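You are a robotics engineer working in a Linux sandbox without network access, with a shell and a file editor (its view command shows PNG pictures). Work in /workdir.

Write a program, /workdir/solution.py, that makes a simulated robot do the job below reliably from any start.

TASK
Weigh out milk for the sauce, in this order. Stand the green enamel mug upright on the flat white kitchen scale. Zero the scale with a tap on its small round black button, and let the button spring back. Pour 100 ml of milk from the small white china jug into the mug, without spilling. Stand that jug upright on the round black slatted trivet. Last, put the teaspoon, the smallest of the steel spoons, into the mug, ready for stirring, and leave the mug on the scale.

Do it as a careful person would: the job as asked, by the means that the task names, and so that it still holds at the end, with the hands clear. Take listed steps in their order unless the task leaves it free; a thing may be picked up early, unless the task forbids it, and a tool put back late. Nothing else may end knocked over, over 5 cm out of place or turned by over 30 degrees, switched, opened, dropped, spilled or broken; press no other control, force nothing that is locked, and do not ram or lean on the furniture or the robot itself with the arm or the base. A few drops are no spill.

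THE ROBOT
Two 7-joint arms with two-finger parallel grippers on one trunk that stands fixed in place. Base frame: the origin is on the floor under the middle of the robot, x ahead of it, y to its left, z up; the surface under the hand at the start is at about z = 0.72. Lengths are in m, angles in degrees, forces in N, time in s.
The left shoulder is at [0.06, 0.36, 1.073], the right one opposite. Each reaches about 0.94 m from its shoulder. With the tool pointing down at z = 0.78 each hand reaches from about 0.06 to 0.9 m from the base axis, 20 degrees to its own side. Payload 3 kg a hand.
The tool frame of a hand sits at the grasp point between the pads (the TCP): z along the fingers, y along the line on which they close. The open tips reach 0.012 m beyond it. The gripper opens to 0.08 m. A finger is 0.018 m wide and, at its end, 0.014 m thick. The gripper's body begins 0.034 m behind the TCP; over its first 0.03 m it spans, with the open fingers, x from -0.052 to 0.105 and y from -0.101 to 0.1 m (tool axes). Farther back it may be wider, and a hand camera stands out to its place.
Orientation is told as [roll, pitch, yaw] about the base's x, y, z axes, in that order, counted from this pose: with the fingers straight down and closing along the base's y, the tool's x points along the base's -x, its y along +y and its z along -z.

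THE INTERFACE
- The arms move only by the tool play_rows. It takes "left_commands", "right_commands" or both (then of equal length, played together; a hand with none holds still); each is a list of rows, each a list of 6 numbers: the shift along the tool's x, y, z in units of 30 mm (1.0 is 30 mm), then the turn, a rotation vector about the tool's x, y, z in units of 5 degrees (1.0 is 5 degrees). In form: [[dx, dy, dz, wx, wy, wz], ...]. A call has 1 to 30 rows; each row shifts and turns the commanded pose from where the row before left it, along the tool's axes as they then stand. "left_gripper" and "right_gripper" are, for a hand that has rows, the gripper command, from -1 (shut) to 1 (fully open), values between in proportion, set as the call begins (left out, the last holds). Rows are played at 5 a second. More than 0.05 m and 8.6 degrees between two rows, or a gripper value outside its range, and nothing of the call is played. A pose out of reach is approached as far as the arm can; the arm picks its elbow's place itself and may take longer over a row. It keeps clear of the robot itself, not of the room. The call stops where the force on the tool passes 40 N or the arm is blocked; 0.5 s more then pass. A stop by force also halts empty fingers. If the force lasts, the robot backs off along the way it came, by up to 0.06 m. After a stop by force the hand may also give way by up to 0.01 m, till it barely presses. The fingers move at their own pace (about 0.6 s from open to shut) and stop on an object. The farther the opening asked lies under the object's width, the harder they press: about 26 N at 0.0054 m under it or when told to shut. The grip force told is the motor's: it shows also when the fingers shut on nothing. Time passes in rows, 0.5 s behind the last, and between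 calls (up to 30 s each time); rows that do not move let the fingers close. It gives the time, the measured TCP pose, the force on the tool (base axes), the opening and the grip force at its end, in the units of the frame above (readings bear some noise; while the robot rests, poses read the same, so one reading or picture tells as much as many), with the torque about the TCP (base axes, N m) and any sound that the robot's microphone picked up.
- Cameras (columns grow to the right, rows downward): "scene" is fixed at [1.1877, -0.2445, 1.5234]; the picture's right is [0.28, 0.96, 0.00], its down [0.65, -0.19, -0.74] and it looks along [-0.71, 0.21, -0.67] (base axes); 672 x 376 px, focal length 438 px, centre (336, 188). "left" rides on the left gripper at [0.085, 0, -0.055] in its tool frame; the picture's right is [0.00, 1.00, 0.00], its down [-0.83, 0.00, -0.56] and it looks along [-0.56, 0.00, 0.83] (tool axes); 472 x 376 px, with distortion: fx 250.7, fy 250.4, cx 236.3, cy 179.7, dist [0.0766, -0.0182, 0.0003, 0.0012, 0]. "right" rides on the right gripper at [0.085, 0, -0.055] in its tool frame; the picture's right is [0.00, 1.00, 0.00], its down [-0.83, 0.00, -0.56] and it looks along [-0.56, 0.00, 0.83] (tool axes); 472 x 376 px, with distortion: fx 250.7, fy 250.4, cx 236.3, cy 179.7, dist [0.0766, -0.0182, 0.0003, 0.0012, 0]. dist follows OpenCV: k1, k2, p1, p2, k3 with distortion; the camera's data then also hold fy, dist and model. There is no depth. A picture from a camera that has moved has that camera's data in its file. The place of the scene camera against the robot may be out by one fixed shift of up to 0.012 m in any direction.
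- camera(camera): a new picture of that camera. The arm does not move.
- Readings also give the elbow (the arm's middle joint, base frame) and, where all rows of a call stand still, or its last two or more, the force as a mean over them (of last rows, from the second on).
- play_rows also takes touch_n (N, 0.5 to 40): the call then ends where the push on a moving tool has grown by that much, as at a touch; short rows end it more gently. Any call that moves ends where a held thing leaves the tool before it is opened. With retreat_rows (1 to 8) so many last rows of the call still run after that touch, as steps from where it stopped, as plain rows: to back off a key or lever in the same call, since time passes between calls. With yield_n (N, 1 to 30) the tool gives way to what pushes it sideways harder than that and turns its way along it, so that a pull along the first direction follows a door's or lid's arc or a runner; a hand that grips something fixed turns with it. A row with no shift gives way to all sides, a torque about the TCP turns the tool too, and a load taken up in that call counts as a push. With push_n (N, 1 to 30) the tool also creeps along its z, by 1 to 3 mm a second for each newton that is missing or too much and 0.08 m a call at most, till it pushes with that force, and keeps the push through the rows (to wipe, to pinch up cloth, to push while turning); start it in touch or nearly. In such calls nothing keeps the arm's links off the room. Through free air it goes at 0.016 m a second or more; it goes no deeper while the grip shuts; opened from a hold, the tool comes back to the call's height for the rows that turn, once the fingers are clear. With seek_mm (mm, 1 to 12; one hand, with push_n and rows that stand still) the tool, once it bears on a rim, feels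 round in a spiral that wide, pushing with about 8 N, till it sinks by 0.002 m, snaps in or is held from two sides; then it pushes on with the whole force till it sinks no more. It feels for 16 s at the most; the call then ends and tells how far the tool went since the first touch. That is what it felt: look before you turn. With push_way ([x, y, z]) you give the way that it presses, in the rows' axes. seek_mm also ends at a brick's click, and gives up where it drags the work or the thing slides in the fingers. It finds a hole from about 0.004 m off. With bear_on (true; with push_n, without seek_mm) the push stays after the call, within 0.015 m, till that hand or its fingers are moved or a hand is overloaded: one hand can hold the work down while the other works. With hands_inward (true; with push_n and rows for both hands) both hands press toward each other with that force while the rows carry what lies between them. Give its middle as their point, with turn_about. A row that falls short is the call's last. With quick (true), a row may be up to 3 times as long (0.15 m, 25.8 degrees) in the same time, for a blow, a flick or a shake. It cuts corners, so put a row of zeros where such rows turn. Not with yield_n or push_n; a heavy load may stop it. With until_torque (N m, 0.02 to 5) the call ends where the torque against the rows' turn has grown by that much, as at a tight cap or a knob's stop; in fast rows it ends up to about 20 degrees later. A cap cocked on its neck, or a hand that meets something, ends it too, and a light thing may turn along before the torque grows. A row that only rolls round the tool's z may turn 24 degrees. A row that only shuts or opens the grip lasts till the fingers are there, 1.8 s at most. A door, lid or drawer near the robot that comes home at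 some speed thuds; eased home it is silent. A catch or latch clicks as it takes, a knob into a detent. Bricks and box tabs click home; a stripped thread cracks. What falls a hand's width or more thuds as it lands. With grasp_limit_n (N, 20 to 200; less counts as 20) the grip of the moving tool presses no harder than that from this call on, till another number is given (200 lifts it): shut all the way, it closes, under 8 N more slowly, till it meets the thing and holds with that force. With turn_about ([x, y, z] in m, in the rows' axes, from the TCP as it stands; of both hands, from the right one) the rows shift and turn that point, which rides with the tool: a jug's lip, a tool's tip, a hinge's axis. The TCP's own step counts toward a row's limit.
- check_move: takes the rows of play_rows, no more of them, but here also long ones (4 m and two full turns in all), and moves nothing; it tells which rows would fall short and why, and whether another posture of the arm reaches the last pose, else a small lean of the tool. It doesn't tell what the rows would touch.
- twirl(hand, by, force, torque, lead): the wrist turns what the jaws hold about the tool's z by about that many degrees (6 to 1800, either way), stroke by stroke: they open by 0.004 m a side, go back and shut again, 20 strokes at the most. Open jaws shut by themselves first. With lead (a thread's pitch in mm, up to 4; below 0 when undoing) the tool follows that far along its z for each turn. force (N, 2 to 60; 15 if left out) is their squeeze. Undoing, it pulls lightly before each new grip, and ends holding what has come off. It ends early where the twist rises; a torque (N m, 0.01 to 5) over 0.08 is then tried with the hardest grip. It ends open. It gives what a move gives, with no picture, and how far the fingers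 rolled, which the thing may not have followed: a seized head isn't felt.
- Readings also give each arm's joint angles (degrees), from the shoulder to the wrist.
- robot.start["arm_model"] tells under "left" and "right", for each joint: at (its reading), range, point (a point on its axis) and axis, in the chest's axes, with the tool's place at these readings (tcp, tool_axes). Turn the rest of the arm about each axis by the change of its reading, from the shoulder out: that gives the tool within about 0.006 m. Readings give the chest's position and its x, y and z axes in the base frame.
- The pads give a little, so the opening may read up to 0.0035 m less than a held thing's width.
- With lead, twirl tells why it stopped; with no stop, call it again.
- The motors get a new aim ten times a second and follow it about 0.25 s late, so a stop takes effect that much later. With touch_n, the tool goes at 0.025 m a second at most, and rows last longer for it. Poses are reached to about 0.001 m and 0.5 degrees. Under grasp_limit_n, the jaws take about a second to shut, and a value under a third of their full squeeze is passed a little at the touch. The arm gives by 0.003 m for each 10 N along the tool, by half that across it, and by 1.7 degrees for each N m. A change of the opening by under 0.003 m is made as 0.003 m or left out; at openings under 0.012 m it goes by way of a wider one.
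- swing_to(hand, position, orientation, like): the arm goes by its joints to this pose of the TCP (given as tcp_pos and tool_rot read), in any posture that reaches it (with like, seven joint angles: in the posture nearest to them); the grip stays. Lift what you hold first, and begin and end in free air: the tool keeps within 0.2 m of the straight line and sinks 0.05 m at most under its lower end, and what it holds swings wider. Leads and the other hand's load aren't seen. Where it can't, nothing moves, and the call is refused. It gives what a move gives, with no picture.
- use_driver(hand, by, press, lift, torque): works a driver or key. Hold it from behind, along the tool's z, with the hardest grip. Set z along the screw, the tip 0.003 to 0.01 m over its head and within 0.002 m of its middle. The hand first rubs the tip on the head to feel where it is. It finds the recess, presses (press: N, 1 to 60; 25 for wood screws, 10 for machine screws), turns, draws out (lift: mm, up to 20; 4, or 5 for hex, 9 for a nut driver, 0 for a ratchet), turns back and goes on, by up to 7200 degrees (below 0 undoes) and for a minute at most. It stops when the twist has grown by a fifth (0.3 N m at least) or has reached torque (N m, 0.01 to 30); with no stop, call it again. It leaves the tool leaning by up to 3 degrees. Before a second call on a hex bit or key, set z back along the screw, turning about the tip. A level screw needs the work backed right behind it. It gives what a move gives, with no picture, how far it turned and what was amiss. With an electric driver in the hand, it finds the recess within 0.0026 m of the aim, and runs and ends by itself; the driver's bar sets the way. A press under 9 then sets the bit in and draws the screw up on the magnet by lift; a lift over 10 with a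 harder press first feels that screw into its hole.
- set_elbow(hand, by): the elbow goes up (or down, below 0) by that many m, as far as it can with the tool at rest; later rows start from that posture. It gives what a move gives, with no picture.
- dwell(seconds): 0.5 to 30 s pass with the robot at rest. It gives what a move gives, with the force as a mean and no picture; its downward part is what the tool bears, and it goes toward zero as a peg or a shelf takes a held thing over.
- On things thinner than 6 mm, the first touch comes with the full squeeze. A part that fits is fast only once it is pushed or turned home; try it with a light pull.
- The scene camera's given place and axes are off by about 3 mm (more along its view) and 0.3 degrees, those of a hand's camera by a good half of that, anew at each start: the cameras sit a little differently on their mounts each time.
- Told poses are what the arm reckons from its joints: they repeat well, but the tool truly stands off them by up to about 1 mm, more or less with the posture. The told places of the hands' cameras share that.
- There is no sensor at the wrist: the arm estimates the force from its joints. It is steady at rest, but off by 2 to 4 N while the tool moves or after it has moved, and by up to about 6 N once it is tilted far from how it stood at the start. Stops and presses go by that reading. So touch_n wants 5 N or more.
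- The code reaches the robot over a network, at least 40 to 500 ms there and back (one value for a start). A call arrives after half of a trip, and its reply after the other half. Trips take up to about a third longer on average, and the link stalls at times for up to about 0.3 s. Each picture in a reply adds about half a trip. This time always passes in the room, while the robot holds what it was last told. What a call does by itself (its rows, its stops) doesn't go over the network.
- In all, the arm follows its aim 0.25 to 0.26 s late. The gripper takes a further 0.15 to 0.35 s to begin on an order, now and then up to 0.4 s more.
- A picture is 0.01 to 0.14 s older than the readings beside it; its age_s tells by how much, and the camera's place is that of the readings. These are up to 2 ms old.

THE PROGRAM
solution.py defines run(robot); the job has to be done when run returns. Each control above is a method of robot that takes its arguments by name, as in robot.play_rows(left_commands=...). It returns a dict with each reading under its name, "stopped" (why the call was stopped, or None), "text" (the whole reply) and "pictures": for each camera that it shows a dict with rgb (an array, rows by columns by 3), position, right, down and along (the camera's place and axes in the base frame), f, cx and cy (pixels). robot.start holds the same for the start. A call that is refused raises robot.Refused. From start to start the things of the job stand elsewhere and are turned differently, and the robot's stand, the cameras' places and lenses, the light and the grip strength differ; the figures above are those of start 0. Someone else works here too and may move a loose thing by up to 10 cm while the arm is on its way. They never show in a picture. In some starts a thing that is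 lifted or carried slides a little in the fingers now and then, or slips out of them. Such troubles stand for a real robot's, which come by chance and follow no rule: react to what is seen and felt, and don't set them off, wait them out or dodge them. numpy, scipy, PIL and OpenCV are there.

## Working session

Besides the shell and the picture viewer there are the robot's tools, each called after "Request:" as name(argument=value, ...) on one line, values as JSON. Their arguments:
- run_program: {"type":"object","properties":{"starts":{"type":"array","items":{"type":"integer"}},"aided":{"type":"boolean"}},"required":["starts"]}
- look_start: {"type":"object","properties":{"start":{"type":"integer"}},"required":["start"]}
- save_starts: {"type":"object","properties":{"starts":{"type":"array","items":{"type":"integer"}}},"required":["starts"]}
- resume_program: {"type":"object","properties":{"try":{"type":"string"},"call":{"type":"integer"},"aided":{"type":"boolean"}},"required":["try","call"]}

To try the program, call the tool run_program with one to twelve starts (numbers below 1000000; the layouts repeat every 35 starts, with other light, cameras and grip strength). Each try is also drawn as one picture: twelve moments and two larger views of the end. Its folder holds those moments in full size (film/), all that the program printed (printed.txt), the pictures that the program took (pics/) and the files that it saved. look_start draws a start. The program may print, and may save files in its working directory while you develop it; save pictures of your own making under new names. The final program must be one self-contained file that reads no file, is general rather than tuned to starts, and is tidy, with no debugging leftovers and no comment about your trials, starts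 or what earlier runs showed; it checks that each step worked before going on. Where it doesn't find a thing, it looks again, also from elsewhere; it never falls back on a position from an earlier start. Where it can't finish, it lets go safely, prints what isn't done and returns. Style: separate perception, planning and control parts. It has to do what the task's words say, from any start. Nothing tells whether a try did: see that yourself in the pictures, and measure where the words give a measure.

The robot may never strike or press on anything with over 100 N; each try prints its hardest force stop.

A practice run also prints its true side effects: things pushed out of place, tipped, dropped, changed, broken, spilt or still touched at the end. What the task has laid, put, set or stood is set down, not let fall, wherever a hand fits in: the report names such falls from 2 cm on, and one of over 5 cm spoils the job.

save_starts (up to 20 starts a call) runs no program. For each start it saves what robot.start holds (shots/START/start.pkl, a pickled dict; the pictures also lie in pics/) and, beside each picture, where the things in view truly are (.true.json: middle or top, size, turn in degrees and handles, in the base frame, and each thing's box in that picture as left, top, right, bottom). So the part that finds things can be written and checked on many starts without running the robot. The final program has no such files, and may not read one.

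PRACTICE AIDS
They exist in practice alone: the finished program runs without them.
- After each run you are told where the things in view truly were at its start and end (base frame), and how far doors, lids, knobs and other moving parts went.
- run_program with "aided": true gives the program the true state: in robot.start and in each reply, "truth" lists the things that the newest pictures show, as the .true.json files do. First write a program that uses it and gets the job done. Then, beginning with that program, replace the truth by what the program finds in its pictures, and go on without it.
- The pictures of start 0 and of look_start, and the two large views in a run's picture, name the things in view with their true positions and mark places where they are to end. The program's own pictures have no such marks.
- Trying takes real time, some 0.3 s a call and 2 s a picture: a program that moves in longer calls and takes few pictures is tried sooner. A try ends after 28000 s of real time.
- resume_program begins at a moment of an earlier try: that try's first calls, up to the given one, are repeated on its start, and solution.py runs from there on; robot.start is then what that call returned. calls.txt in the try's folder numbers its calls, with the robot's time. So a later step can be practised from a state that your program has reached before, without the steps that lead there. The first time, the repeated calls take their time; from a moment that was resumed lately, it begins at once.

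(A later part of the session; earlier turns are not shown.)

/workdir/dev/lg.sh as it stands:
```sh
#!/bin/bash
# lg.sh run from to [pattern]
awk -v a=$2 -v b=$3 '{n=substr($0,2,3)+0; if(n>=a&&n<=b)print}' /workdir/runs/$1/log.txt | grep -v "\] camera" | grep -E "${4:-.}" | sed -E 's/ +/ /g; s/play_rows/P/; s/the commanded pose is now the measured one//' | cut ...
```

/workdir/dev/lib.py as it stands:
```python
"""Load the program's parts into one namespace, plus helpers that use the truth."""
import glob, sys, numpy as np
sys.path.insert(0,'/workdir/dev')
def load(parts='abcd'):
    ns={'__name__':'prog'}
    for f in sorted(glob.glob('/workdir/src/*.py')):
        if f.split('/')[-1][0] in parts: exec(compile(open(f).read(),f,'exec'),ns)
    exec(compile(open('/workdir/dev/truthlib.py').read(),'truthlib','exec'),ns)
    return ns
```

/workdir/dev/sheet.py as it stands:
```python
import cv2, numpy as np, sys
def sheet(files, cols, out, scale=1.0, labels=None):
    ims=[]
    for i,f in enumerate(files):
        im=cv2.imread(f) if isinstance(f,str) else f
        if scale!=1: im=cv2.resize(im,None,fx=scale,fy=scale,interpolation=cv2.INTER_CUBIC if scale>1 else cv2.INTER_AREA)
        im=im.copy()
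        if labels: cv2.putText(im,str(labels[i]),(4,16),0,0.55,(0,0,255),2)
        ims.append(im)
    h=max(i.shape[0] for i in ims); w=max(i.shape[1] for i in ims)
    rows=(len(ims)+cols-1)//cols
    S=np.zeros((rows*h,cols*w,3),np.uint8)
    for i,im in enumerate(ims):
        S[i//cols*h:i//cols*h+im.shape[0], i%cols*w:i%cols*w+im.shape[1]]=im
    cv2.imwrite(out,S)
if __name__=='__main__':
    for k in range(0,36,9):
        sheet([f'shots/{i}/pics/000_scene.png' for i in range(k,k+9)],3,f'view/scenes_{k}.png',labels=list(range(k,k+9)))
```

Request:
run_program(starts=[72,73,78,79,83,90,96,97], aided=true)

```text
start 72: the program ran to its end; ended at 473 s after 183 calls; force stops 1, the hardest at 40 N; side effects: none; picture: runs/025_start72/film.png
truly, at the start (base frame, m): enamel mug middle [0.412, 0.072, 0.76], turned 117.0 degrees; kitchen scale pan top [0.743, 0.145, 0.738], turned -90.0 degrees; kitchen scale tare button middle [0.639, 0.09, 0.739], slid to -0.0 (shut 0.0, open 0.002); milk jug middle [0.367, -0.09, 0.77], turned -114.0 degrees; trivet top [0.447, -0.326, 0.738], turned 138.0 degrees; teaspoon middle [0.399, 0.33, 0.727], turned 122.0 degrees; groundnut bowl middle [0.675, -0.05, 0.754], turned 180.0 degrees; ladle middle [0.76, 0.4, 0.764], turned 180.0 degrees; trivet middle [0.447, -0.326, 0.729], turned 138.0 degrees; salt dish middle [0.785, -0.22, 0.743], turned 180.0 degrees; serving spoon middle [0.76, 0.3, 0.731], turned 180.0 degrees; mortar middle [0.825, -0.075, 0.765], turned 180.0 degrees; kitchen scale middle [0.725, 0.145, 0.729], turned -90.0 degrees; bowl of boiled managu middle [0.755, -0.4, 0.76], turned 180.0 degrees
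truly, at the end (base frame, m): enamel mug middle [0.731, 0.156, 0.778], turned 117.0 degrees; kitchen scale pan top [0.743, 0.145, 0.738], turned -90.0 degrees; kitchen scale tare button middle [0.639, 0.09, 0.739], slid to -0.0 (shut 0.0, open 0.002); milk jug middle [0.367, -0.09, 0.77], turned -114.0 degrees; trivet top [0.447, -0.326, 0.738], turned 138.0 degrees; teaspoon middle [0.76, 0.126, 0.802], turned 151.0 degrees; trivet middle [0.447, -0.326, 0.729], turned 138.0 degrees
truly, parts that move: kitchen scale tare button slides from 0 (shut) to 2 (open) mm: -0 at the start, -0 to -0 on the way, -0 at the end; dial turns from 0 (shut) to 355 (open) degrees: 0 at the start, 0 to 0 on the way, 0 at the end
[65] drop at 6 [  0.558   0.121   0.869  -0.     40.8   120.774] [([0.59, 0.069, 0.727], 125.0, 18)]
[69] Trying again: the spoon slipped out.
[112] Trying again: the spoon did not get through.
[146] drop at 10 [  0.755   0.128   0.898   0.     68.    140.   ] [([0.76, 0.126, 0.802], 151.0, 60)]
[150] Trying again: the spoon slipped out.
[183] Stopped: cannot find the spoon. Not done: put the teaspoon into the mug.
left: ['put the teaspoon into the mug'] milk 140 t 472.7 calls 183 cpu 138

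start 73: the program ran to its end; ended at 645 s after 242 calls; force stops 0; side effects: none; picture: runs/025_start73/film.png
truly, at the start (base frame, m): enamel mug middle [0.507, 0.169, 0.76], turned -43.0 degrees; kitchen scale pan top [0.843, 0.045, 0.738], turned -90.0 degrees; kitchen scale tare button middle [0.739, -0.01, 0.739], slid to -0.0 (shut 0.0, open 0.002); milk jug middle [0.548, -0.136, 0.77], turned -133.0 degrees; trivet top [0.561, -0.372, 0.738], turned -139.0 degrees; teaspoon middle [0.595, 0.276, 0.727], turned -172.0 degrees; trivet middle [0.561, -0.372, 0.729], turned -139.0 degrees; ladle middle [0.86, 0.3, 0.764], turned 180.0 degrees; groundnut bowl middle [0.775, -0.15, 0.754], turned 180.0 degrees; serving spoon middle [0.86, 0.2, 0.731], turned 180.0 degrees; kitchen scale middle [0.825, 0.045, 0.729], turned -90.0 degrees
truly, at the end (base frame, m): enamel mug middle [0.817, 0.062, 0.778], turned 106.0 degrees; kitchen scale tare button middle [0.74, -0.012, 0.739], slid to -0.0 (shut 0.0, open 0.002); milk jug middle [0.548, -0.136, 0.77], turned -133.0 degrees; trivet top [0.561, -0.372, 0.738], turned -139.0 degrees; teaspoon middle [0.504, -0.001, 0.727], turned -102.0 degrees
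truly, parts that move: kitchen scale tare button slides from 0 (shut) to 2 (open) mm: -0 at the start, -0 to -0 on the way, -0 at the end; dial turns from 0 (shut) to 355 (open) degrees: 0 at the start, 0 to 0 on the way, 0 at the end
[66] drop at 6 [  0.731   0.129   0.878   0.     44.4   135.168] [([0.72, 0.122, 0.737], 103.0, 12)]
[70] Trying again: the spoon slipped out.
[119] Trying again: the fingers missed the spoon.
[136] Trying again: the spoon is not in view.
[183] Trying again: the spoon is not in view.
[200] Trying again: the fingers missed the spoon.
[209] Trying again: the spoon is not in view.
[240] Trying again: the spoon is not where it was.
[240] Stopped: it went wrong too often. Not done: put the teaspoon into the mug.
left: ['put the teaspoon into the mug'] milk 140 t 645.1 calls 242 cpu 264

start 78: the program ran to its end; ended at 255 s after 111 calls; force stops 0; side effects: none; picture: runs/025_start78/film.png
truly, at the start (base frame, m): enamel mug middle [0.492, 0.074, 0.76], turned 74.0 degrees; kitchen scale pan top [0.843, 0.045, 0.738], turned -90.0 degrees; kitchen scale tare button middle [0.739, -0.01, 0.739], slid to -0.0 (shut 0.0, open 0.002); milk jug middle [0.582, -0.145, 0.77], turned -112.0 degrees; trivet top [0.509, -0.458, 0.738], turned 116.0 degrees; teaspoon middle [0.555, 0.336, 0.727], turned 156.0 degrees; trivet middle [0.509, -0.458, 0.729], turned 116.0 degrees; groundnut bowl middle [0.775, -0.15, 0.754], turned 180.0 degrees; ladle middle [0.86, 0.3, 0.764], turned 180.0 degrees; salt dish middle [0.885, -0.32, 0.743], turned 180.0 degrees; serving spoon middle [0.86, 0.2, 0.731], turned 180.0 degrees; bowl of boiled managu middle [0.855, -0.5, 0.76], turned 180.0 degrees
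truly, at the end (base frame, m): enamel mug middle [0.809, 0.07, 0.778], turned 106.0 degrees; kitchen scale tare button middle [0.739, -0.01, 0.739], slid to -0.0 (shut 0.0, open 0.002); milk jug middle [0.582, -0.145, 0.77], turned -112.0 degrees; trivet top [0.509, -0.458, 0.738], turned 116.0 degrees; teaspoon middle [0.731, 0.014, 0.737], turned 180.0 degrees; trivet middle [0.509, -0.458, 0.729], turned 116.0 degrees
truly, parts that move: kitchen scale tare button slides from 0 (shut) to 2 (open) mm: -0 at the start, -0 to -0 on the way, -0 at the end; left table drawer slides from 0 (shut) to 320 (open) mm: 0 at the start, 0 to 0 on the way, 0 at the end
[74] drop at 7 [  0.658   0.043   0.882   0.     47.6   158.812] [([0.731, 0.014, 0.737], 180.0, 12)]
[78] Trying again: the spoon slipped out.
[111] Stopped: cannot find the spoon. Not done: put the teaspoon into the mug.
left: ['put the teaspoon into the mug'] milk 140 t 255.2 calls 111 cpu 67

start 79: the program ran to its end; ended at 218 s after 107 calls; force stops 0; side effects: none; picture: runs/025_start79/film.png
truly, at the start (base frame, m): enamel mug middle [0.426, -0.058, 0.76], turned 77.0 degrees; kitchen scale pan top [0.743, 0.045, 0.738], turned -90.0 degrees; kitchen scale tare button middle [0.639, -0.01, 0.739], slid to -0.0 (shut 0.0, open 0.002); milk jug middle [0.462, -0.18, 0.77], turned 180.0 degrees; trivet top [0.391, -0.339, 0.738], turned -84.0 degrees; teaspoon middle [0.38, 0.344, 0.727], turned 127.0 degrees; groundnut bowl middle [0.675, -0.15, 0.754], turned 180.0 degrees; salt dish middle [0.785, -0.32, 0.743], turned 180.0 degrees; mortar middle [0.825, -0.175, 0.765], turned 180.0 degrees; ladle middle [0.76, 0.3, 0.764], turned 180.0 degrees; bowl of boiled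 managu middle [0.755, -0.5, 0.76], turned 180.0 degrees; serving spoon middle [0.76, 0.2, 0.731], turned 180.0 degrees; trivet middle [0.391, -0.339, 0.729], turned -84.0 degrees
truly, at the end (base frame, m): enamel mug middle [0.729, 0.058, 0.778], turned 120.0 degrees; kitchen scale pan top [0.743, 0.045, 0.738], turned -90.0 degrees; kitchen scale tare button middle [0.639, -0.01, 0.739], slid to -0.0 (shut 0.0, open 0.002); milk jug middle [0.462, -0.18, 0.77], turned 180.0 degrees; trivet top [0.391, -0.339, 0.738], turned -84.0 degrees; teaspoon middle [0.708, -0.048, 0.738], turned 101.0 degrees; trivet middle [0.391, -0.339, 0.729], turned -84.0 degrees
truly, parts that move: kitchen scale tare button slides from 0 (shut) to 2 (open) mm: -0 at the start, -0 to -0 on the way, -0 at the end
[70] drop at 9 [  0.688   0.025   0.894  -0.     61.2   120.708] [([0.708, -0.048, 0.738], 101.0, 16)]
[74] Trying again: the spoon slipped out.
[107] Stopped: cannot find the spoon. Not done: put the teaspoon into the mug.
left: ['put the teaspoon into the mug'] milk 140 t 218.1 calls 107 cpu 65

start 83: the program ran to its end; ended at 274 s after 117 calls; force stops 0; side effects: none; picture: runs/025_start83/film.png
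truly, at the start (base frame, m): enamel mug middle [0.424, 0.352, 0.76], turned -174.0 degrees; kitchen scale pan top [0.643, 0.145, 0.738], turned -90.0 degrees; kitchen scale tare button middle [0.539, 0.09, 0.739], slid to -0.0 (shut 0.0, open 0.002); milk jug middle [0.56, -0.231, 0.77], turned 179.0 degrees; trivet top [0.375, -0.261, 0.738], turned 168.0 degrees; teaspoon middle [0.396, 0.122, 0.727], turned 130.0 degrees; groundnut bowl middle [0.575, -0.05, 0.754], turned 180.0 degrees; trivet middle [0.375, -0.261, 0.729], turned 168.0 degrees; ladle middle [0.66, 0.4, 0.764], turned 180.0 degrees; serving spoon middle [0.66, 0.3, 0.731], turned 180.0 degrees; mortar middle [0.725, -0.075, 0.765], turned 180.0 degrees; kitchen scale middle [0.625, 0.145, 0.729], turned -90.0 degrees
truly, at the end (base frame, m): enamel mug middle [0.627, 0.156, 0.778], turned 126.0 degrees; kitchen scale pan top [0.643, 0.145, 0.738], turned -90.0 degrees; kitchen scale tare button middle [0.539, 0.09, 0.739], slid to -0.0 (shut 0.0, open 0.002); milk jug middle [0.56, -0.231, 0.77], turned 179.0 degrees; trivet top [0.375, -0.261, 0.738], turned 168.0 degrees; teaspoon middle [0.596, 0.061, 0.738], turned 104.0 degrees; trivet middle [0.375, -0.261, 0.729], turned 168.0 degrees; ladle middle [0.66, 0.4, 0.764], turned 180.0 degrees
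truly, parts that move: kitchen scale tare button slides from 0 (shut) to 2 (open) mm: -0 at the start, -0 to -0 on the way, -0 at the end; front left ring knob turns from 0 (shut) to 160 (open) degrees: 0 at the start, 0 to 0 on the way, 0 at the end; back left ring knob turns from 0 (shut) to 160 (open) degrees: 0 at the start, 0 to 0 on the way, 0 at the end; dial turns from 0 (shut) to 355 (open) degrees: 0 at the start, 0 to 0 on the way, 0 at the end
[80] drop at 8 [  0.596   0.122   0.888   0.     54.4   122.11 ] [([0.596, 0.061, 0.738], 104.0, 10)]
[84] Trying again: the spoon slipped out.
[117] Stopped: cannot find the spoon. Not done: put the teaspoon into the mug.
left: ['put the teaspoon into the mug'] milk 140 t 274.1 calls 117 cpu 106

start 90: the program ran to its end; ended at 609 s after 254 calls; force stops 0; side effects: none; picture: runs/025_start90/film.png
truly, at the start (base frame, m): enamel mug middle [0.415, 0.244, 0.76], turned 168.0 degrees; kitchen scale pan top [0.793, 0.095, 0.738], turned -90.0 degrees; kitchen scale tare button middle [0.689, 0.04, 0.739], slid to -0.0 (shut 0.0, open 0.002); milk jug middle [0.707, -0.256, 0.77], turned -89.0 degrees; trivet top [0.454, -0.417, 0.738], turned -3.0 degrees; teaspoon middle [0.487, 0.358, 0.727], turned 155.0 degrees; groundnut bowl middle [0.725, -0.1, 0.754], turned 180.0 degrees; ladle middle [0.81, 0.35, 0.764], turned 180.0 degrees; serving spoon middle [0.81, 0.25, 0.731], turned 180.0 degrees; mortar middle [0.875, -0.125, 0.765], turned 180.0 degrees
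truly, at the end (base frame, m): enamel mug middle [0.819, 0.107, 0.778], turned 116.0 degrees; kitchen scale pan top [0.793, 0.094, 0.738], turned -90.0 degrees; kitchen scale tare button middle [0.689, 0.039, 0.739], slid to -0.0 (shut 0.0, open 0.002); milk jug middle [0.707, -0.256, 0.77], turned -89.0 degrees; trivet top [0.454, -0.417, 0.738], turned -3.0 degrees; teaspoon middle [0.84, 0.069, 0.802], turned 120.0 degrees; trivet middle [0.454, -0.417, 0.729], turned -3.0 degrees
truly, parts that move: kitchen scale tare button slides from 0 (shut) to 2 (open) mm: -0 at the start, -0 to -0 on the way, -0 at the end; dial turns from 0 (shut) to 355 (open) degrees: 0 at the start, 0 to 0 on the way, 0 at the end
[66] drop at 6 [  0.579   0.072   0.852   0.     40.8   158.024] [([0.61, 0.057, 0.727], 160.0, 5)]
[70] Trying again: the spoon slipped out.
[108] Trying again: the spoon slipped out.
[127] Trying again: the spoon has to be taken anew.
[142] Trying again: the mug is not where it was.
[158] Trying again: the spoon slipped out.
[208] drop at 10 [  0.838   0.071   0.898   0.     68.    120.   ] [([0.84, 0.069, 0.802], 120.0, 61)]
[212] Trying again: the spoon slipped out.
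[252] Trying again: the spoon is not in view.
[252] Stopped: it went wrong too often. Not done: put the teaspoon into the mug.
left: ['put the teaspoon into the mug'] milk 140 t 608.5 calls 254 cpu 175

start 96: the program ran to its end; ended at 227 s after 105 calls; force stops 0; side effects: none; picture: runs/025_start96/film.png
truly, at the start (base frame, m): enamel mug middle [0.363, 0.08, 0.76], turned 73.0 degrees; kitchen scale pan top [0.643, 0.145, 0.738], turned -90.0 degrees; kitchen scale tare button middle [0.539, 0.09, 0.739], slid to -0.0 (shut 0.0, open 0.002); milk jug middle [0.396, -0.08, 0.77], turned 97.0 degrees; trivet top [0.389, -0.308, 0.738], turned -88.0 degrees; teaspoon middle [0.371, 0.227, 0.727], turned 154.0 degrees; bowl of boiled managu middle [0.655, -0.4, 0.76], turned 180.0 degrees; salt dish middle [0.685, -0.22, 0.743], turned 180.0 degrees; lid middle [0.835, -0.465, 0.823], turned -100.0 degrees; mortar middle [0.725, -0.075, 0.765], turned 180.0 degrees; ladle middle [0.66, 0.4, 0.764], turned 180.0 degrees; serving spoon middle [0.66, 0.3, 0.731], turned 180.0 degrees; groundnut bowl middle [0.575, -0.05, 0.754], turned 180.0 degrees; kitchen scale middle [0.625, 0.145, 0.729], turned -90.0 degrees; trivet middle [0.389, -0.308, 0.729], turned -88.0 degrees; groundnut paste jar middle [0.835, -0.465, 0.775], turned -100.0 degrees
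truly, at the end (base frame, m): enamel mug middle [0.631, 0.158, 0.778], turned 116.0 degrees; kitchen scale pan top [0.643, 0.145, 0.738], turned -90.0 degrees; kitchen scale tare button middle [0.539, 0.09, 0.739], slid to -0.0 (shut 0.0, open 0.002); milk jug middle [0.396, -0.08, 0.77], turned 97.0 degrees; trivet top [0.389, -0.308, 0.738], turned -88.0 degrees; teaspoon middle [0.653, 0.13, 0.798], turned 136.0 degrees; trivet middle [0.389, -0.308, 0.729], turned -88.0 degrees; ladle middle [0.66, 0.4, 0.764], turned 180.0 degrees
truly, parts that move: kitchen scale tare button slides from 0 (shut) to 2 (open) mm: -0 at the start, -0 to -0 on the way, -0 at the end; dial turns from 0 (shut) to 355 (open) degrees: 0 at the start, 0 to 0 on the way, 0 at the end; front left ring knob turns from 0 (shut) to 160 (open) degrees: 0 at the start, 0 to 0 on the way, 0 at the end; back left ring knob turns from 0 (shut) to 160 (open) degrees: 0 at the start, 0 to 0 on the way, 0 at the end
[68] drop at 10 [  0.654   0.129   0.898   0.     68.    140.   ] [([0.653, 0.13, 0.798], 136.0, 55)]
[72] Trying again: the spoon slipped out.
[105] Stopped: cannot find the spoon. Not done: put the teaspoon into the mug.
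left: ['put the teaspoon into the mug'] milk 140 t 226.5 calls 105 cpu 68

start 97: the program ran to its end; ended at 419 s after 167 calls; force stops 0; side effects: none; picture: runs/025_start97/film.png
truly, at the start (base frame, m): enamel mug middle [0.489, 0.115, 0.76], turned -142.0 degrees; kitchen scale pan top [0.843, 0.145, 0.738], turned -90.0 degrees; kitchen scale tare button middle [0.739, 0.09, 0.739], slid to -0.0 (shut 0.0, open 0.002); milk jug middle [0.459, -0.219, 0.77], turned 58.0 degrees; trivet top [0.583, -0.476, 0.738], turned -18.0 degrees; teaspoon middle [0.528, 0.484, 0.727], turned 142.0 degrees; groundnut bowl middle [0.775, -0.05, 0.754], turned 180.0 degrees; salt dish middle [0.885, -0.22, 0.743], turned 180.0 degrees; mortar middle [0.925, -0.075, 0.765], turned 180.0 degrees; bowl of boiled managu middle [0.855, -0.4, 0.76], turned 180.0 degrees; trivet middle [0.583, -0.476, 0.729], turned -18.0 degrees
truly, at the end (base frame, m): enamel mug middle [0.813, 0.163, 0.778], turned 120.0 degrees; kitchen scale pan top [0.843, 0.145, 0.738], turned -90.0 degrees; kitchen scale tare button middle [0.739, 0.09, 0.739], slid to -0.0 (shut 0.0, open 0.002); milk jug middle [0.459, -0.219, 0.77], turned 58.0 degrees; trivet top [0.583, -0.476, 0.738], turned -18.0 degrees; teaspoon middle [0.713, 0.05, 0.727], turned 142.0 degrees
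truly, parts that move: kitchen scale tare button slides from 0 (shut) to 2 (open) mm: -0 at the start, -0 to -0 on the way, -0 at the end; dial turns from 0 (shut) to 355 (open) degrees: 0 at the start, 0 to 0 on the way, 0 at the end
[61] Trying again: the spoon slipped out.
[88] drop at 8 [  0.696   0.13    0.888   0.     54.4   140.338] [([0.713, 0.05, 0.727], 142.0, 13)]
[92] Trying again: the spoon slipped out.
[109] Trying again: the fingers missed the spoon.
[124] Trying again: the fingers missed the spoon.
[138] Trying again: the fingers missed the spoon.
[151] Trying again: the fingers missed the spoon.
[165] Trying again: the fingers missed the spoon.
[165] Stopped: it went wrong too often. Not done: put the teaspoon into the mug.
left: ['put the teaspoon into the mug'] milk 140 t 419.3 calls 167 cpu 149
```

```bash
cd /workdir; for r in 78 79 83 73 97 72; do echo == $r; n=$(grep -m1 "drop at" runs/025_start$r/log.txt | cut -c2-4); W=150 dev/lg.sh 025_start$r $n $((n+22)) "SEE|PLAN|PRINT" | tail -n +3 | head -6; done; grep -h "passed its limit" runs/025_start72/log.txt | cut -c1-330
```

```text
== 78
[ 79 179.7] PLAN left 1.4 of 6 [-13. 44. 43. 78. -29. 65. -15.]
[ 81 181.6] SEE spoon 0.38 [ 0.9192 0.0663 0.738 0. -0. 103.4282] err [188.2 52.3 22. ] [ 0. 0. -76.6] tilt 12
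[ 83 188.8] PLAN left 1.6 of 3 [-14. 62. 73. 73. -63. 82. 77.]
[ 85 190.6] SEE spoon 0.26 [ 0.8236 0.1158 0.72 0. -0. -106.4889] err [ 92.6 101.8 4. ] [ 0. 0. 73.5] tilt 12
[ 87 199.2] PLAN left 2.0 of 3 [ -6. 35. 23. 86. 2. 51. -57.]
[ 89 201.7] SEE spoon 0.5 [ 0.9144 0.1945 0.72 0. -0. 175.334 ] err [183.4 180.5 4. ] [ 0. 0. -4.7] tilt 12
== 79
[ 75 156.4] PLAN left 0.5 of 9 [ -7. 58. 63. 63. -47. 92. 19.]
[ 77 157.8] SEE spoon 0.42 [ 0.9032 0.013 0.72 0. -0. -88.4263] err [195.2 61. 4. ] [ 0. 0. 170.6] tilt 16
[ 79 163.1] PLAN left 1.2 of 6 [ -5. 59. 62. 62. -41. 87. 64.]
[ 81 164.4] SEE spoon 0.44 [ 0.9038 0.0214 0.72 0. -0. -88.4138] err [195.8 69.4 4. ] [ 0. 0. 170.6] tilt 16
[ 83 170.2] PLAN left 1.2 of 6 [ -4. 55. 53. 61. -46. 89. -29.]
[ 85 171.6] SEE spoon 0.44 [ 0.8925 0.0382 0.72 0. -0. 106.9519] err [184.5 86.2 4. ] [0. 0. 6.] tilt 16
== 83
[ 85 208.7] PLAN left 0.0 of 12 [-12. 48. 53. 73. -30. 100. 17.]
[ 87 210.6] SEE spoon 0.44 [ 0.7892 0.1428 0.72 0. -0. 111.5124] err [193.2 81.8 2. ] [0. 0. 7.5] tilt 10
[ 89 216.1] PLAN left 0.9 of 8 [-10. 28. 31. 95. 9. 70. 63.]
[ 91 217.5] SEE spoon 0.42 [ 0.7926 0.1237 0.72 0. -0. -88.5994] err [196.6 62.7 2. ] [ 0. 0. 167.4] tilt 10
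[ 93 224.6] PLAN left 0.9 of 8 [-19. 42. 62. 91. -54. 90. -38.]
[ 95 226.0] SEE spoon 0.4 [ 0.7914 0.1181 0.72 0. -0. -88.3089] err [195.4 57.1 2. ] [ 0. 0. 167.7] tilt 10
== 73
[ 71 152.2] PLAN left 1.4 of 6 [-14. 54. 64. 77. -53. 74. 53.]
[ 73 153.8] SEE spoon 0.5 [ 0.7299 0.1219 0.72 0. -0. 113.6331] err [ 9.9 -0.1 5. ] [ 0. 0. 10.6] tilt 12
[ 75 158.4] PLAN left 2.0 of 4 [-13. 60. 74. 82. -75. 79. 87.]
[ 77 160.0] SEE spoon 0.48 [ 0.7307 0.1215 0.72 0. -0. 114.7952] err [10.7 -0.5 5. ] [ 0. 0. 11.8] tilt 12
[ 79 166.7] PLAN left 1.6 of 4 [-13. 45. 44. 76. -27. 67. -38.]
[ 81 168.3] SEE spoon 0.45 [ 0.9978 0.0403 0.72 0. -0. 109.9347] err [277.8 -81.7 5. ] [0. 0. 6.9] tilt 12
== 97
[ 93 182.3] PLAN left 1.5 of 9 [-12. 39. 43. 84. -33. 63. 46.]
[ 95 183.9] SEE spoon 0.76 [ 0.7135 0.0507 0.72 0. -0. 144.2694] err [0.5 0.7 3. ] [0. 0. 2.3] tilt 13
[ 97 188.4] PLAN left 0.9 of 9 [-16. 29. 41. 101. -39. 46. 54.]
[ 99 190.1] SEE scale 0.73 [ 0.8287 0.1447 0.72 0. -0. -0.1302] err [ 3.7 -0.3 0. ] [ 0. 0. -0.1] tilt 0
[ 99 190.1] SEE mug 0.69 [ 0.8188 0.1498 0.738 0. -0. 116.7364] err [-2.2 0.7 0. ] [ 0. 0. -3.3] tilt 0
[102 215.9] PLAN right 17.0 of 44 [ 0.018 0. 0.016 0. 30. 0. ] [ 11. 41. 39. 81. -59. 70. -78.]
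== 72
[ 70 175.7] PLAN left 0.5 of 9 [-12. 40. 43. 81. -25. 79. 14.]
[ 72 177.9] SEE spoon 0.4 [ 0.8997 0.1164 0.72 0. -0. -87.8097] err [309.7 47.4 4. ] [ 0. 0. 147.2] tilt 18
[ 74 183.9] PLAN left 0.9 of 7 [-10. 53. 42. 60. -9. 84. 73.]
[ 76 185.6] SEE spoon 0.45 [ 0.8926 0.1219 0.72 0. -0. -88.3424] err [302.6 52.9 4. ] [ 0. 0. 146.7] tilt 18
[ 78 193.2] PLAN left 0.9 of 7 [ -0. 56. 50. 57. -58. 98. -49.]
[ 80 194.9] SEE spoon 0.4 [ 0.8698 0.1398 0.72 0. -0. 88.2329] err [279.8 70.8 4. ] [ 0. 0. -36.8] tilt 18
[110  288.4] play_rows right 13 {} -> [0.4016, 0.0405, 0.7978, 0.0, 30.1, -179.8] w 0.0056 g 26.2 F [1.2, 1.2, 1.9] q [-3, 41, 55, 132, -101, 50, -53] STOP stopped in row 9 (right hand): the force on the tool passed its limit at 40 N (the readings are from after the stop); the commanded pose is now the me
```

```bash
cd /workdir; W=230 dev/lg.sh 025_start72 96 114 "SEE|PLAN|HOLD|P right"; cd dev; python runlib.py 3 025_start78:81 025_start79:77 025_start83:87 025_start73:73 025_start97:95 025_start72:72
```

```text
[ 96 261.1] PLAN right 8.0 of 46 [ 0.018 0. 0.016 0. 30. 0. ] [ 9. 46. 56. 82. -63. 91. -52.]
[ 98 263.4] SEE spoon 0.68 [ 0.5907 0.0691 0.72 0. -0. 124.0228] err [0.7 0.1 4. ] [ 0. 0. -1.] tilt 18
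[100 267.2] SEE spoon 0.8 [ 0.5908 0.0695 0.72 0. -0. 123.7384] err [0.8 0.5 4. ] [ 0. 0. -1.3] tilt 18
[103 273.0] HOLD spoon 0.48 [ 0.018 0. 0.0159 -0. 30. 0. ] err [ 2.7 -1.2 4.1] [-0.1 0.2 -1.1] tilt 16
[105 275.6] HOLD spoon 0.62 [ 0.018 0. 0.0159 -0. 30. -0. ] err [ 1.5 -1.3 4.4] [ 0. 0.2 -1.1] tilt 16
[107 280.4] HOLD spoon 0.59 [ 0.018 0. 0.0159 -0. 30. 0. ] err [ 2.1 -1.3 4.7] [ 0.1 0.2 -1.2] tilt 16
[109 285.1] HOLD spoon 0.62 [ 0.018 -0. 0.0159 0. 30. -0. ] err [1.5 0.2 2.8] [-0.1 0.1 -1.1] tilt 15
[112 290.3] HOLD spoon 0.61 [ 0.018 0. 0.0159 0. 30. -0. ] err [1.7 0.3 2.9] [-0.1 0.1 -0.8] tilt 15
[114 293.9] HOLD spoon 0.63 [ 0.018 0. 0.0159 0. 30. -0. ] err [1.4 0.4 3.3] [-0.1 0.1 -0.8] tilt 15
```

View /workdir/view/a.png

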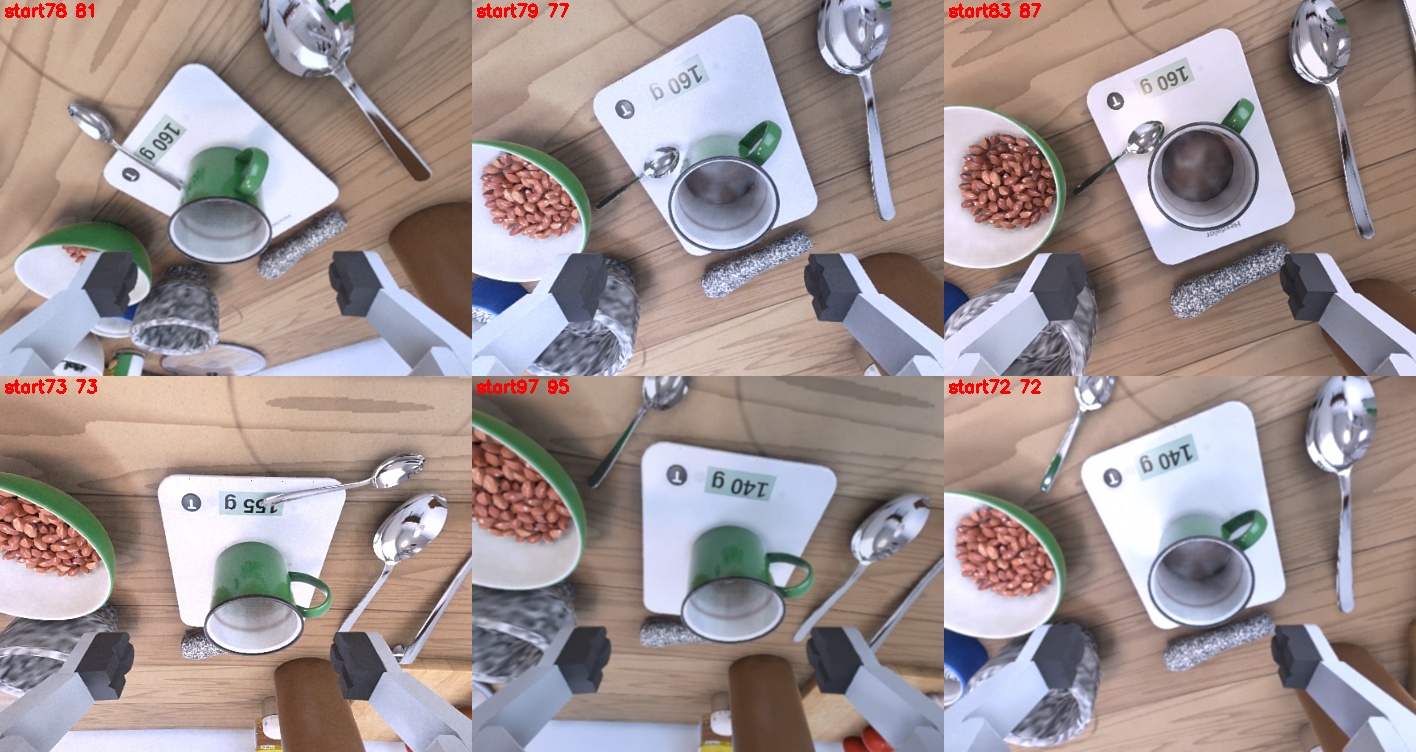

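```bash
cd /workdir; W=165 dev/lg.sh 025_start73 108 242 "SEE spoon|PLAN.*\] \[|PRINT|HOLD|STOP" | sed -E 's/ F \[.*STOP/ STOP/' | tail -n 48; echo; W=165 dev/lg.sh 025_start90 104 160 "SEE spoon|PLAN.*\] \[|PRINT|HOLD|STOP" | sed -E 's/ F \[.*STOP/ STOP/'
```

```text
[112 263.9] PLAN left 9.9 of 52 [ 0.012 0. 0.017 8. 0. 180. ] [ 2. 29. 21. 92. -19. 56. -37.]
[114 265.9] SEE spoon 0.6 [ 0.7227 0.1208 0.72 0. -0. 104.3045] err [ 2.7 -1.2 5. ] [0. 0. 1.3] tilt 12
[116 268.8] SEE spoon 0.56 [ 0.7233 0.1216 0.72 0. -0. 105.7241] err [ 3.3 -0.4 5. ] [0. 0. 2.7] tilt 12
[117 272.4] P left 10 {'touch_n': 8} -> [0.7206, 0.1321, 0.7489, 7.9, -0.2, -74.7] w 0.028 g 0.0 STOP stopped in ro
[119 276.8] PRINT Trying again: the fingers missed the spoon.
[134 331.5] PLAN left 10.4 of 53 [ 0.014 0. 0.018 -8. 10. 0. ] [ 62. 35. -52. 98. 40. 52. 101.]
[136 333.5] SEE spoon 0.49 [ 0.8755 0.2032 0.72 0. -0. -174.9704] err [155.5 81.2 5. ] [ 0. 0. 82.] tilt 12
[136 333.5] PRINT Trying again: the spoon is not in view.
[141 343.5] SEE spoon 0.45 [ 0.7268 0.1229 0.72 0. -0. 111.0879] err [6.8 0.9 5. ] [0. 0. 8.1] tilt 12
[145 349.7] SEE spoon 0.45 [ 0.7243 0.1216 0.72 0. -0. 107.1412] err [ 4.3 -0.4 5. ] [0. 0. 4.1] tilt 12
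[149 357.0] SEE spoon 0.4 [ 0.7237 0.1209 0.72 0. -0. 106.3181] err [ 3.7 -1.1 5. ] [0. 0. 3.3] tilt 12
[159 375.1] SEE spoon 0.46 [ 0.7287 0.1249 0.72 0. -0. 112.9565] err [8.7 2.9 5. ] [ 0. 0. 10.] tilt 12
[165 389.5] SEE spoon 0.55 [ 0.728 0.1241 0.72 0. -0. 112.3316] err [8. 2.1 5. ] [0. 0. 9.3] tilt 12
[171 404.7] SEE spoon 0.55 [ 0.728 0.1241 0.72 0. -0. 112.3316] err [8. 2.1 5. ] [0. 0. 9.3] tilt 12
[181 456.2] PLAN left 13.2 of 58 [-0.006 0. 0.019 -8. 20. 0. ] [ 60. 34. -49. 99. 50. 46. 102.]
[183 458.2] SEE spoon 0.47 [ 0.8432 0.2068 0.72 0. -0. 178.606 ] err [123.2 84.8 5. ] [ 0. 0. 75.6] tilt 12
[183 458.2] PRINT Trying again: the spoon is not in view.
[187 466.8] SEE spoon 0.55 [ 0.7282 0.1237 0.72 0. -0. 112.7001] err [8.2 1.7 5. ] [0. 0. 9.7] tilt 12
[193 503.5] PLAN left 14.4 of 44 [ 0.014 0. 0.018 8. -10. 180. ] [ -7. 27. 28. 100. -14. 45. -40.]
[195 505.6] SEE spoon 0.66 [ 0.7228 0.1208 0.72 0. -0. 104.6961] err [ 2.8 -1.2 5. ] [0. 0. 1.7] tilt 12
[197 508.9] SEE spoon 0.6 [ 0.7238 0.1229 0.72 0. -0. 106.7053] err [3.8 0.9 5. ] [0. 0. 3.7] tilt 12
[198 512.6] P left 10 {'touch_n': 8} -> [0.7206, 0.1353, 0.7467, 8.1, -10.2, -73.9] w 0.0275 g 0.0 STOP stopped in
[200 517.0] PRINT Trying again: the fingers missed the spoon.
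[207 554.4] PLAN left 16.5 of 57 [ 0.014 0. 0.018 -8. 10. 0. ] [ 62. 35. -52. 98. 40. 52. 102.]
[209 556.4] SEE spoon 0.46 [ 0.8886 0.2025 0.72 0. -0. -174.2459] err [168.6 81.5 4. ] [ 0. 0. 82.8] tilt 12
[209 556.4] PRINT Trying again: the spoon is not in view.
[213 565.2] SEE spoon 0.52 [ 0.7286 0.1232 0.72 0. -0. 112.778 ] err [8.6 2.2 4. ] [0. 0. 9.8] tilt 12
[220 605.9] PLAN right 15.0 of 48 [ 0.012 0. 0.02 15. 0. 180. ] [ 50. 31. -15. 90. 6. 45. 102.]
[222 607.9] SEE spoon 0.53 [ 0.7216 0.1211 0.72 0. -0. 104.321 ] err [1.6 0.1 4. ] [0. 0. 1.3] tilt 12
[224 611.0] SEE spoon 0.6 [ 0.7231 0.1216 0.72 0. -0. 105.9007] err [3.1 0.6 4. ] [0. 0. 2.9] tilt 12
[227 616.7] HOLD spoon 0.49 [ 0.0125 -0.0019 0.0127 15.5736 15.4139 -175.7634] err [-1.3 -3.8 20.3] [-0.8 15.1 -5.2] tilt 20
[229 618.5] HOLD spoon 0.59 [ 0.012 0. 0.0198 15. 0. 180. ] err [0.5 1.1 9.1] [-0.1 -0.3 -0.9] tilt 20
[231 622.5] HOLD spoon 0.41 [ 0.012 -0. 0.0198 15. 0. 180. ] err [-0.3 0.5 8.7] [-0.1 -0.3 -0.9] tilt 21
[233 627.8] HOLD spoon 0.48 [ 0.012 0. 0.0198 15. 0. -180. ] err [-1.4 -1. 9.9] [-0.2 0. -2.1] tilt 24
[235 630.8] HOLD spoon 0.49 [ 0.012 0. 0.0198 15. 0. 180. ] err [-1.1 -1.3 10.3] [-0.1 0.4 -2.1] tilt 25
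[240 640.1] SEE spoon 0.82 [ 0.5027 -0.0021 0.72 0. -0. -102.7677] err [-1.3 -1.1 1. ] [ 0. 0. -0.8] tilt 5
[240 640.1] PRINT Trying again: the spoon is not where it was.
[240 640.1] PRINT Stopped: it went wrong too often. Not done: put the teaspoon into the mug.

[104 233.3] P left 5 {} -> [0.6323, 0.0494, 0.7544, 0.1, 10.2, -20.2] w 0.0 g 23.6 STOP stopped in row 5 (left han
[108 240.3] PRINT Trying again: the spoon slipped out.
[112 247.2] SEE spoon 0.74 [ 0.6124 0.0556 0.72 0. -0. 160.3081] err [ 0.4 -0.4 1. ] [ 0. 0. -0.7] tilt 5
[118 260.8] PLAN left 5.5 of 59 [ -0.024 0. 0.014 0. 10. 180. ] [ 46. 30. -22. 88. 12. 75. 1.]
[120 262.9] SEE spoon 0.82 [ 0.6125 0.0558 0.72 0. -0. 160.689 ] err [ 0.5 -0.2 1. ] [ 0. 0. -0.3] tilt 5
[122 265.3] SEE spoon 0.86 [ 0.6123 0.0558 0.72 0. -0. 160.9155] err [ 0.3 -0.2 1. ] [ 0. 0. -0.1] tilt 5
[125 270.4] HOLD spoon 0.86 [ -0.0219 0. 0.0258 -0. 2.2889 180. ] err [-0.6 -0.3 -6.9] [-0.2 -7.6 -0.5] tilt 5
[127 272.6] HOLD spoon 0.89 [ -0.0173 0. 0.0298 0. -9.1601 180. ] err [-1.2 1. -3.5] [ -0.2 -19.2 -0.5] tilt 7
[127 272.6] PRINT Trying again: the spoon has to be taken anew.
[129 276.8] HOLD spoon 0.91 [ -0.0173 0. 0.0298 0. -9.1601 180. ] err [-1.4 0.5 -2.1] [ -0.2 -19.1 -0.5] tilt 9
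[131 278.9] HOLD spoon 1.03 [ -0.0173 0. 0.0298 0. -9.1601 180. ] err [ 1.6 -0.9 -5.9] [-0.1 -7.7 -0.4] tilt 6
[133 282.3] HOLD spoon 1.06 [ -0.0173 0. 0.0298 0. -9.1601 180. ] err [ 1.7 -0.9 -6.2] [-0.1 -7.7 -0.4] tilt 6
[138 292.2] SEE spoon 0.85 [ 0.5772 0.0401 0.72 0. -0. 161.328 ] err [0.2 0.1 0. ] [0. 0. 0.3] tilt 0
[142 299.8] PRINT Trying again: the mug is not where it was.
[146 336.2] PLAN right 5.0 of 63 [-0.004 0. 0.016 0. 30. 0. ] [-15. 38. 69. 108. -73. 66. -78.]
[148 338.3] SEE spoon 0.85 [ 0.5775 0.0387 0.72 0. -0. 161.4031] err [ 0.5 -1.3 0. ] [0. 0. 0.4] tilt 0
[150 340.7] SEE spoon 0.86 [ 0.5772 0.0391 0.72 0. -0. 161.3562] err [ 0.2 -0.9 0. ] [0. 0. 0.4] tilt 0
[153 345.9] HOLD spoon 0.43 [-0.0099 -0. 0.0235 0. 12.9777 -0. ] err [ 1.6 -0.9 -9.8] [ 0. 17. 0.3] tilt 1
[154 348.2] P right 5 {} -> [0.5817, 0.0367, 0.7552, 0.0, 30.0, 161.3] w 0.0 g 22.9 STOP stopped in row 5 (right
[158 355.3] PRINT Trying again: the spoon slipped out.
```

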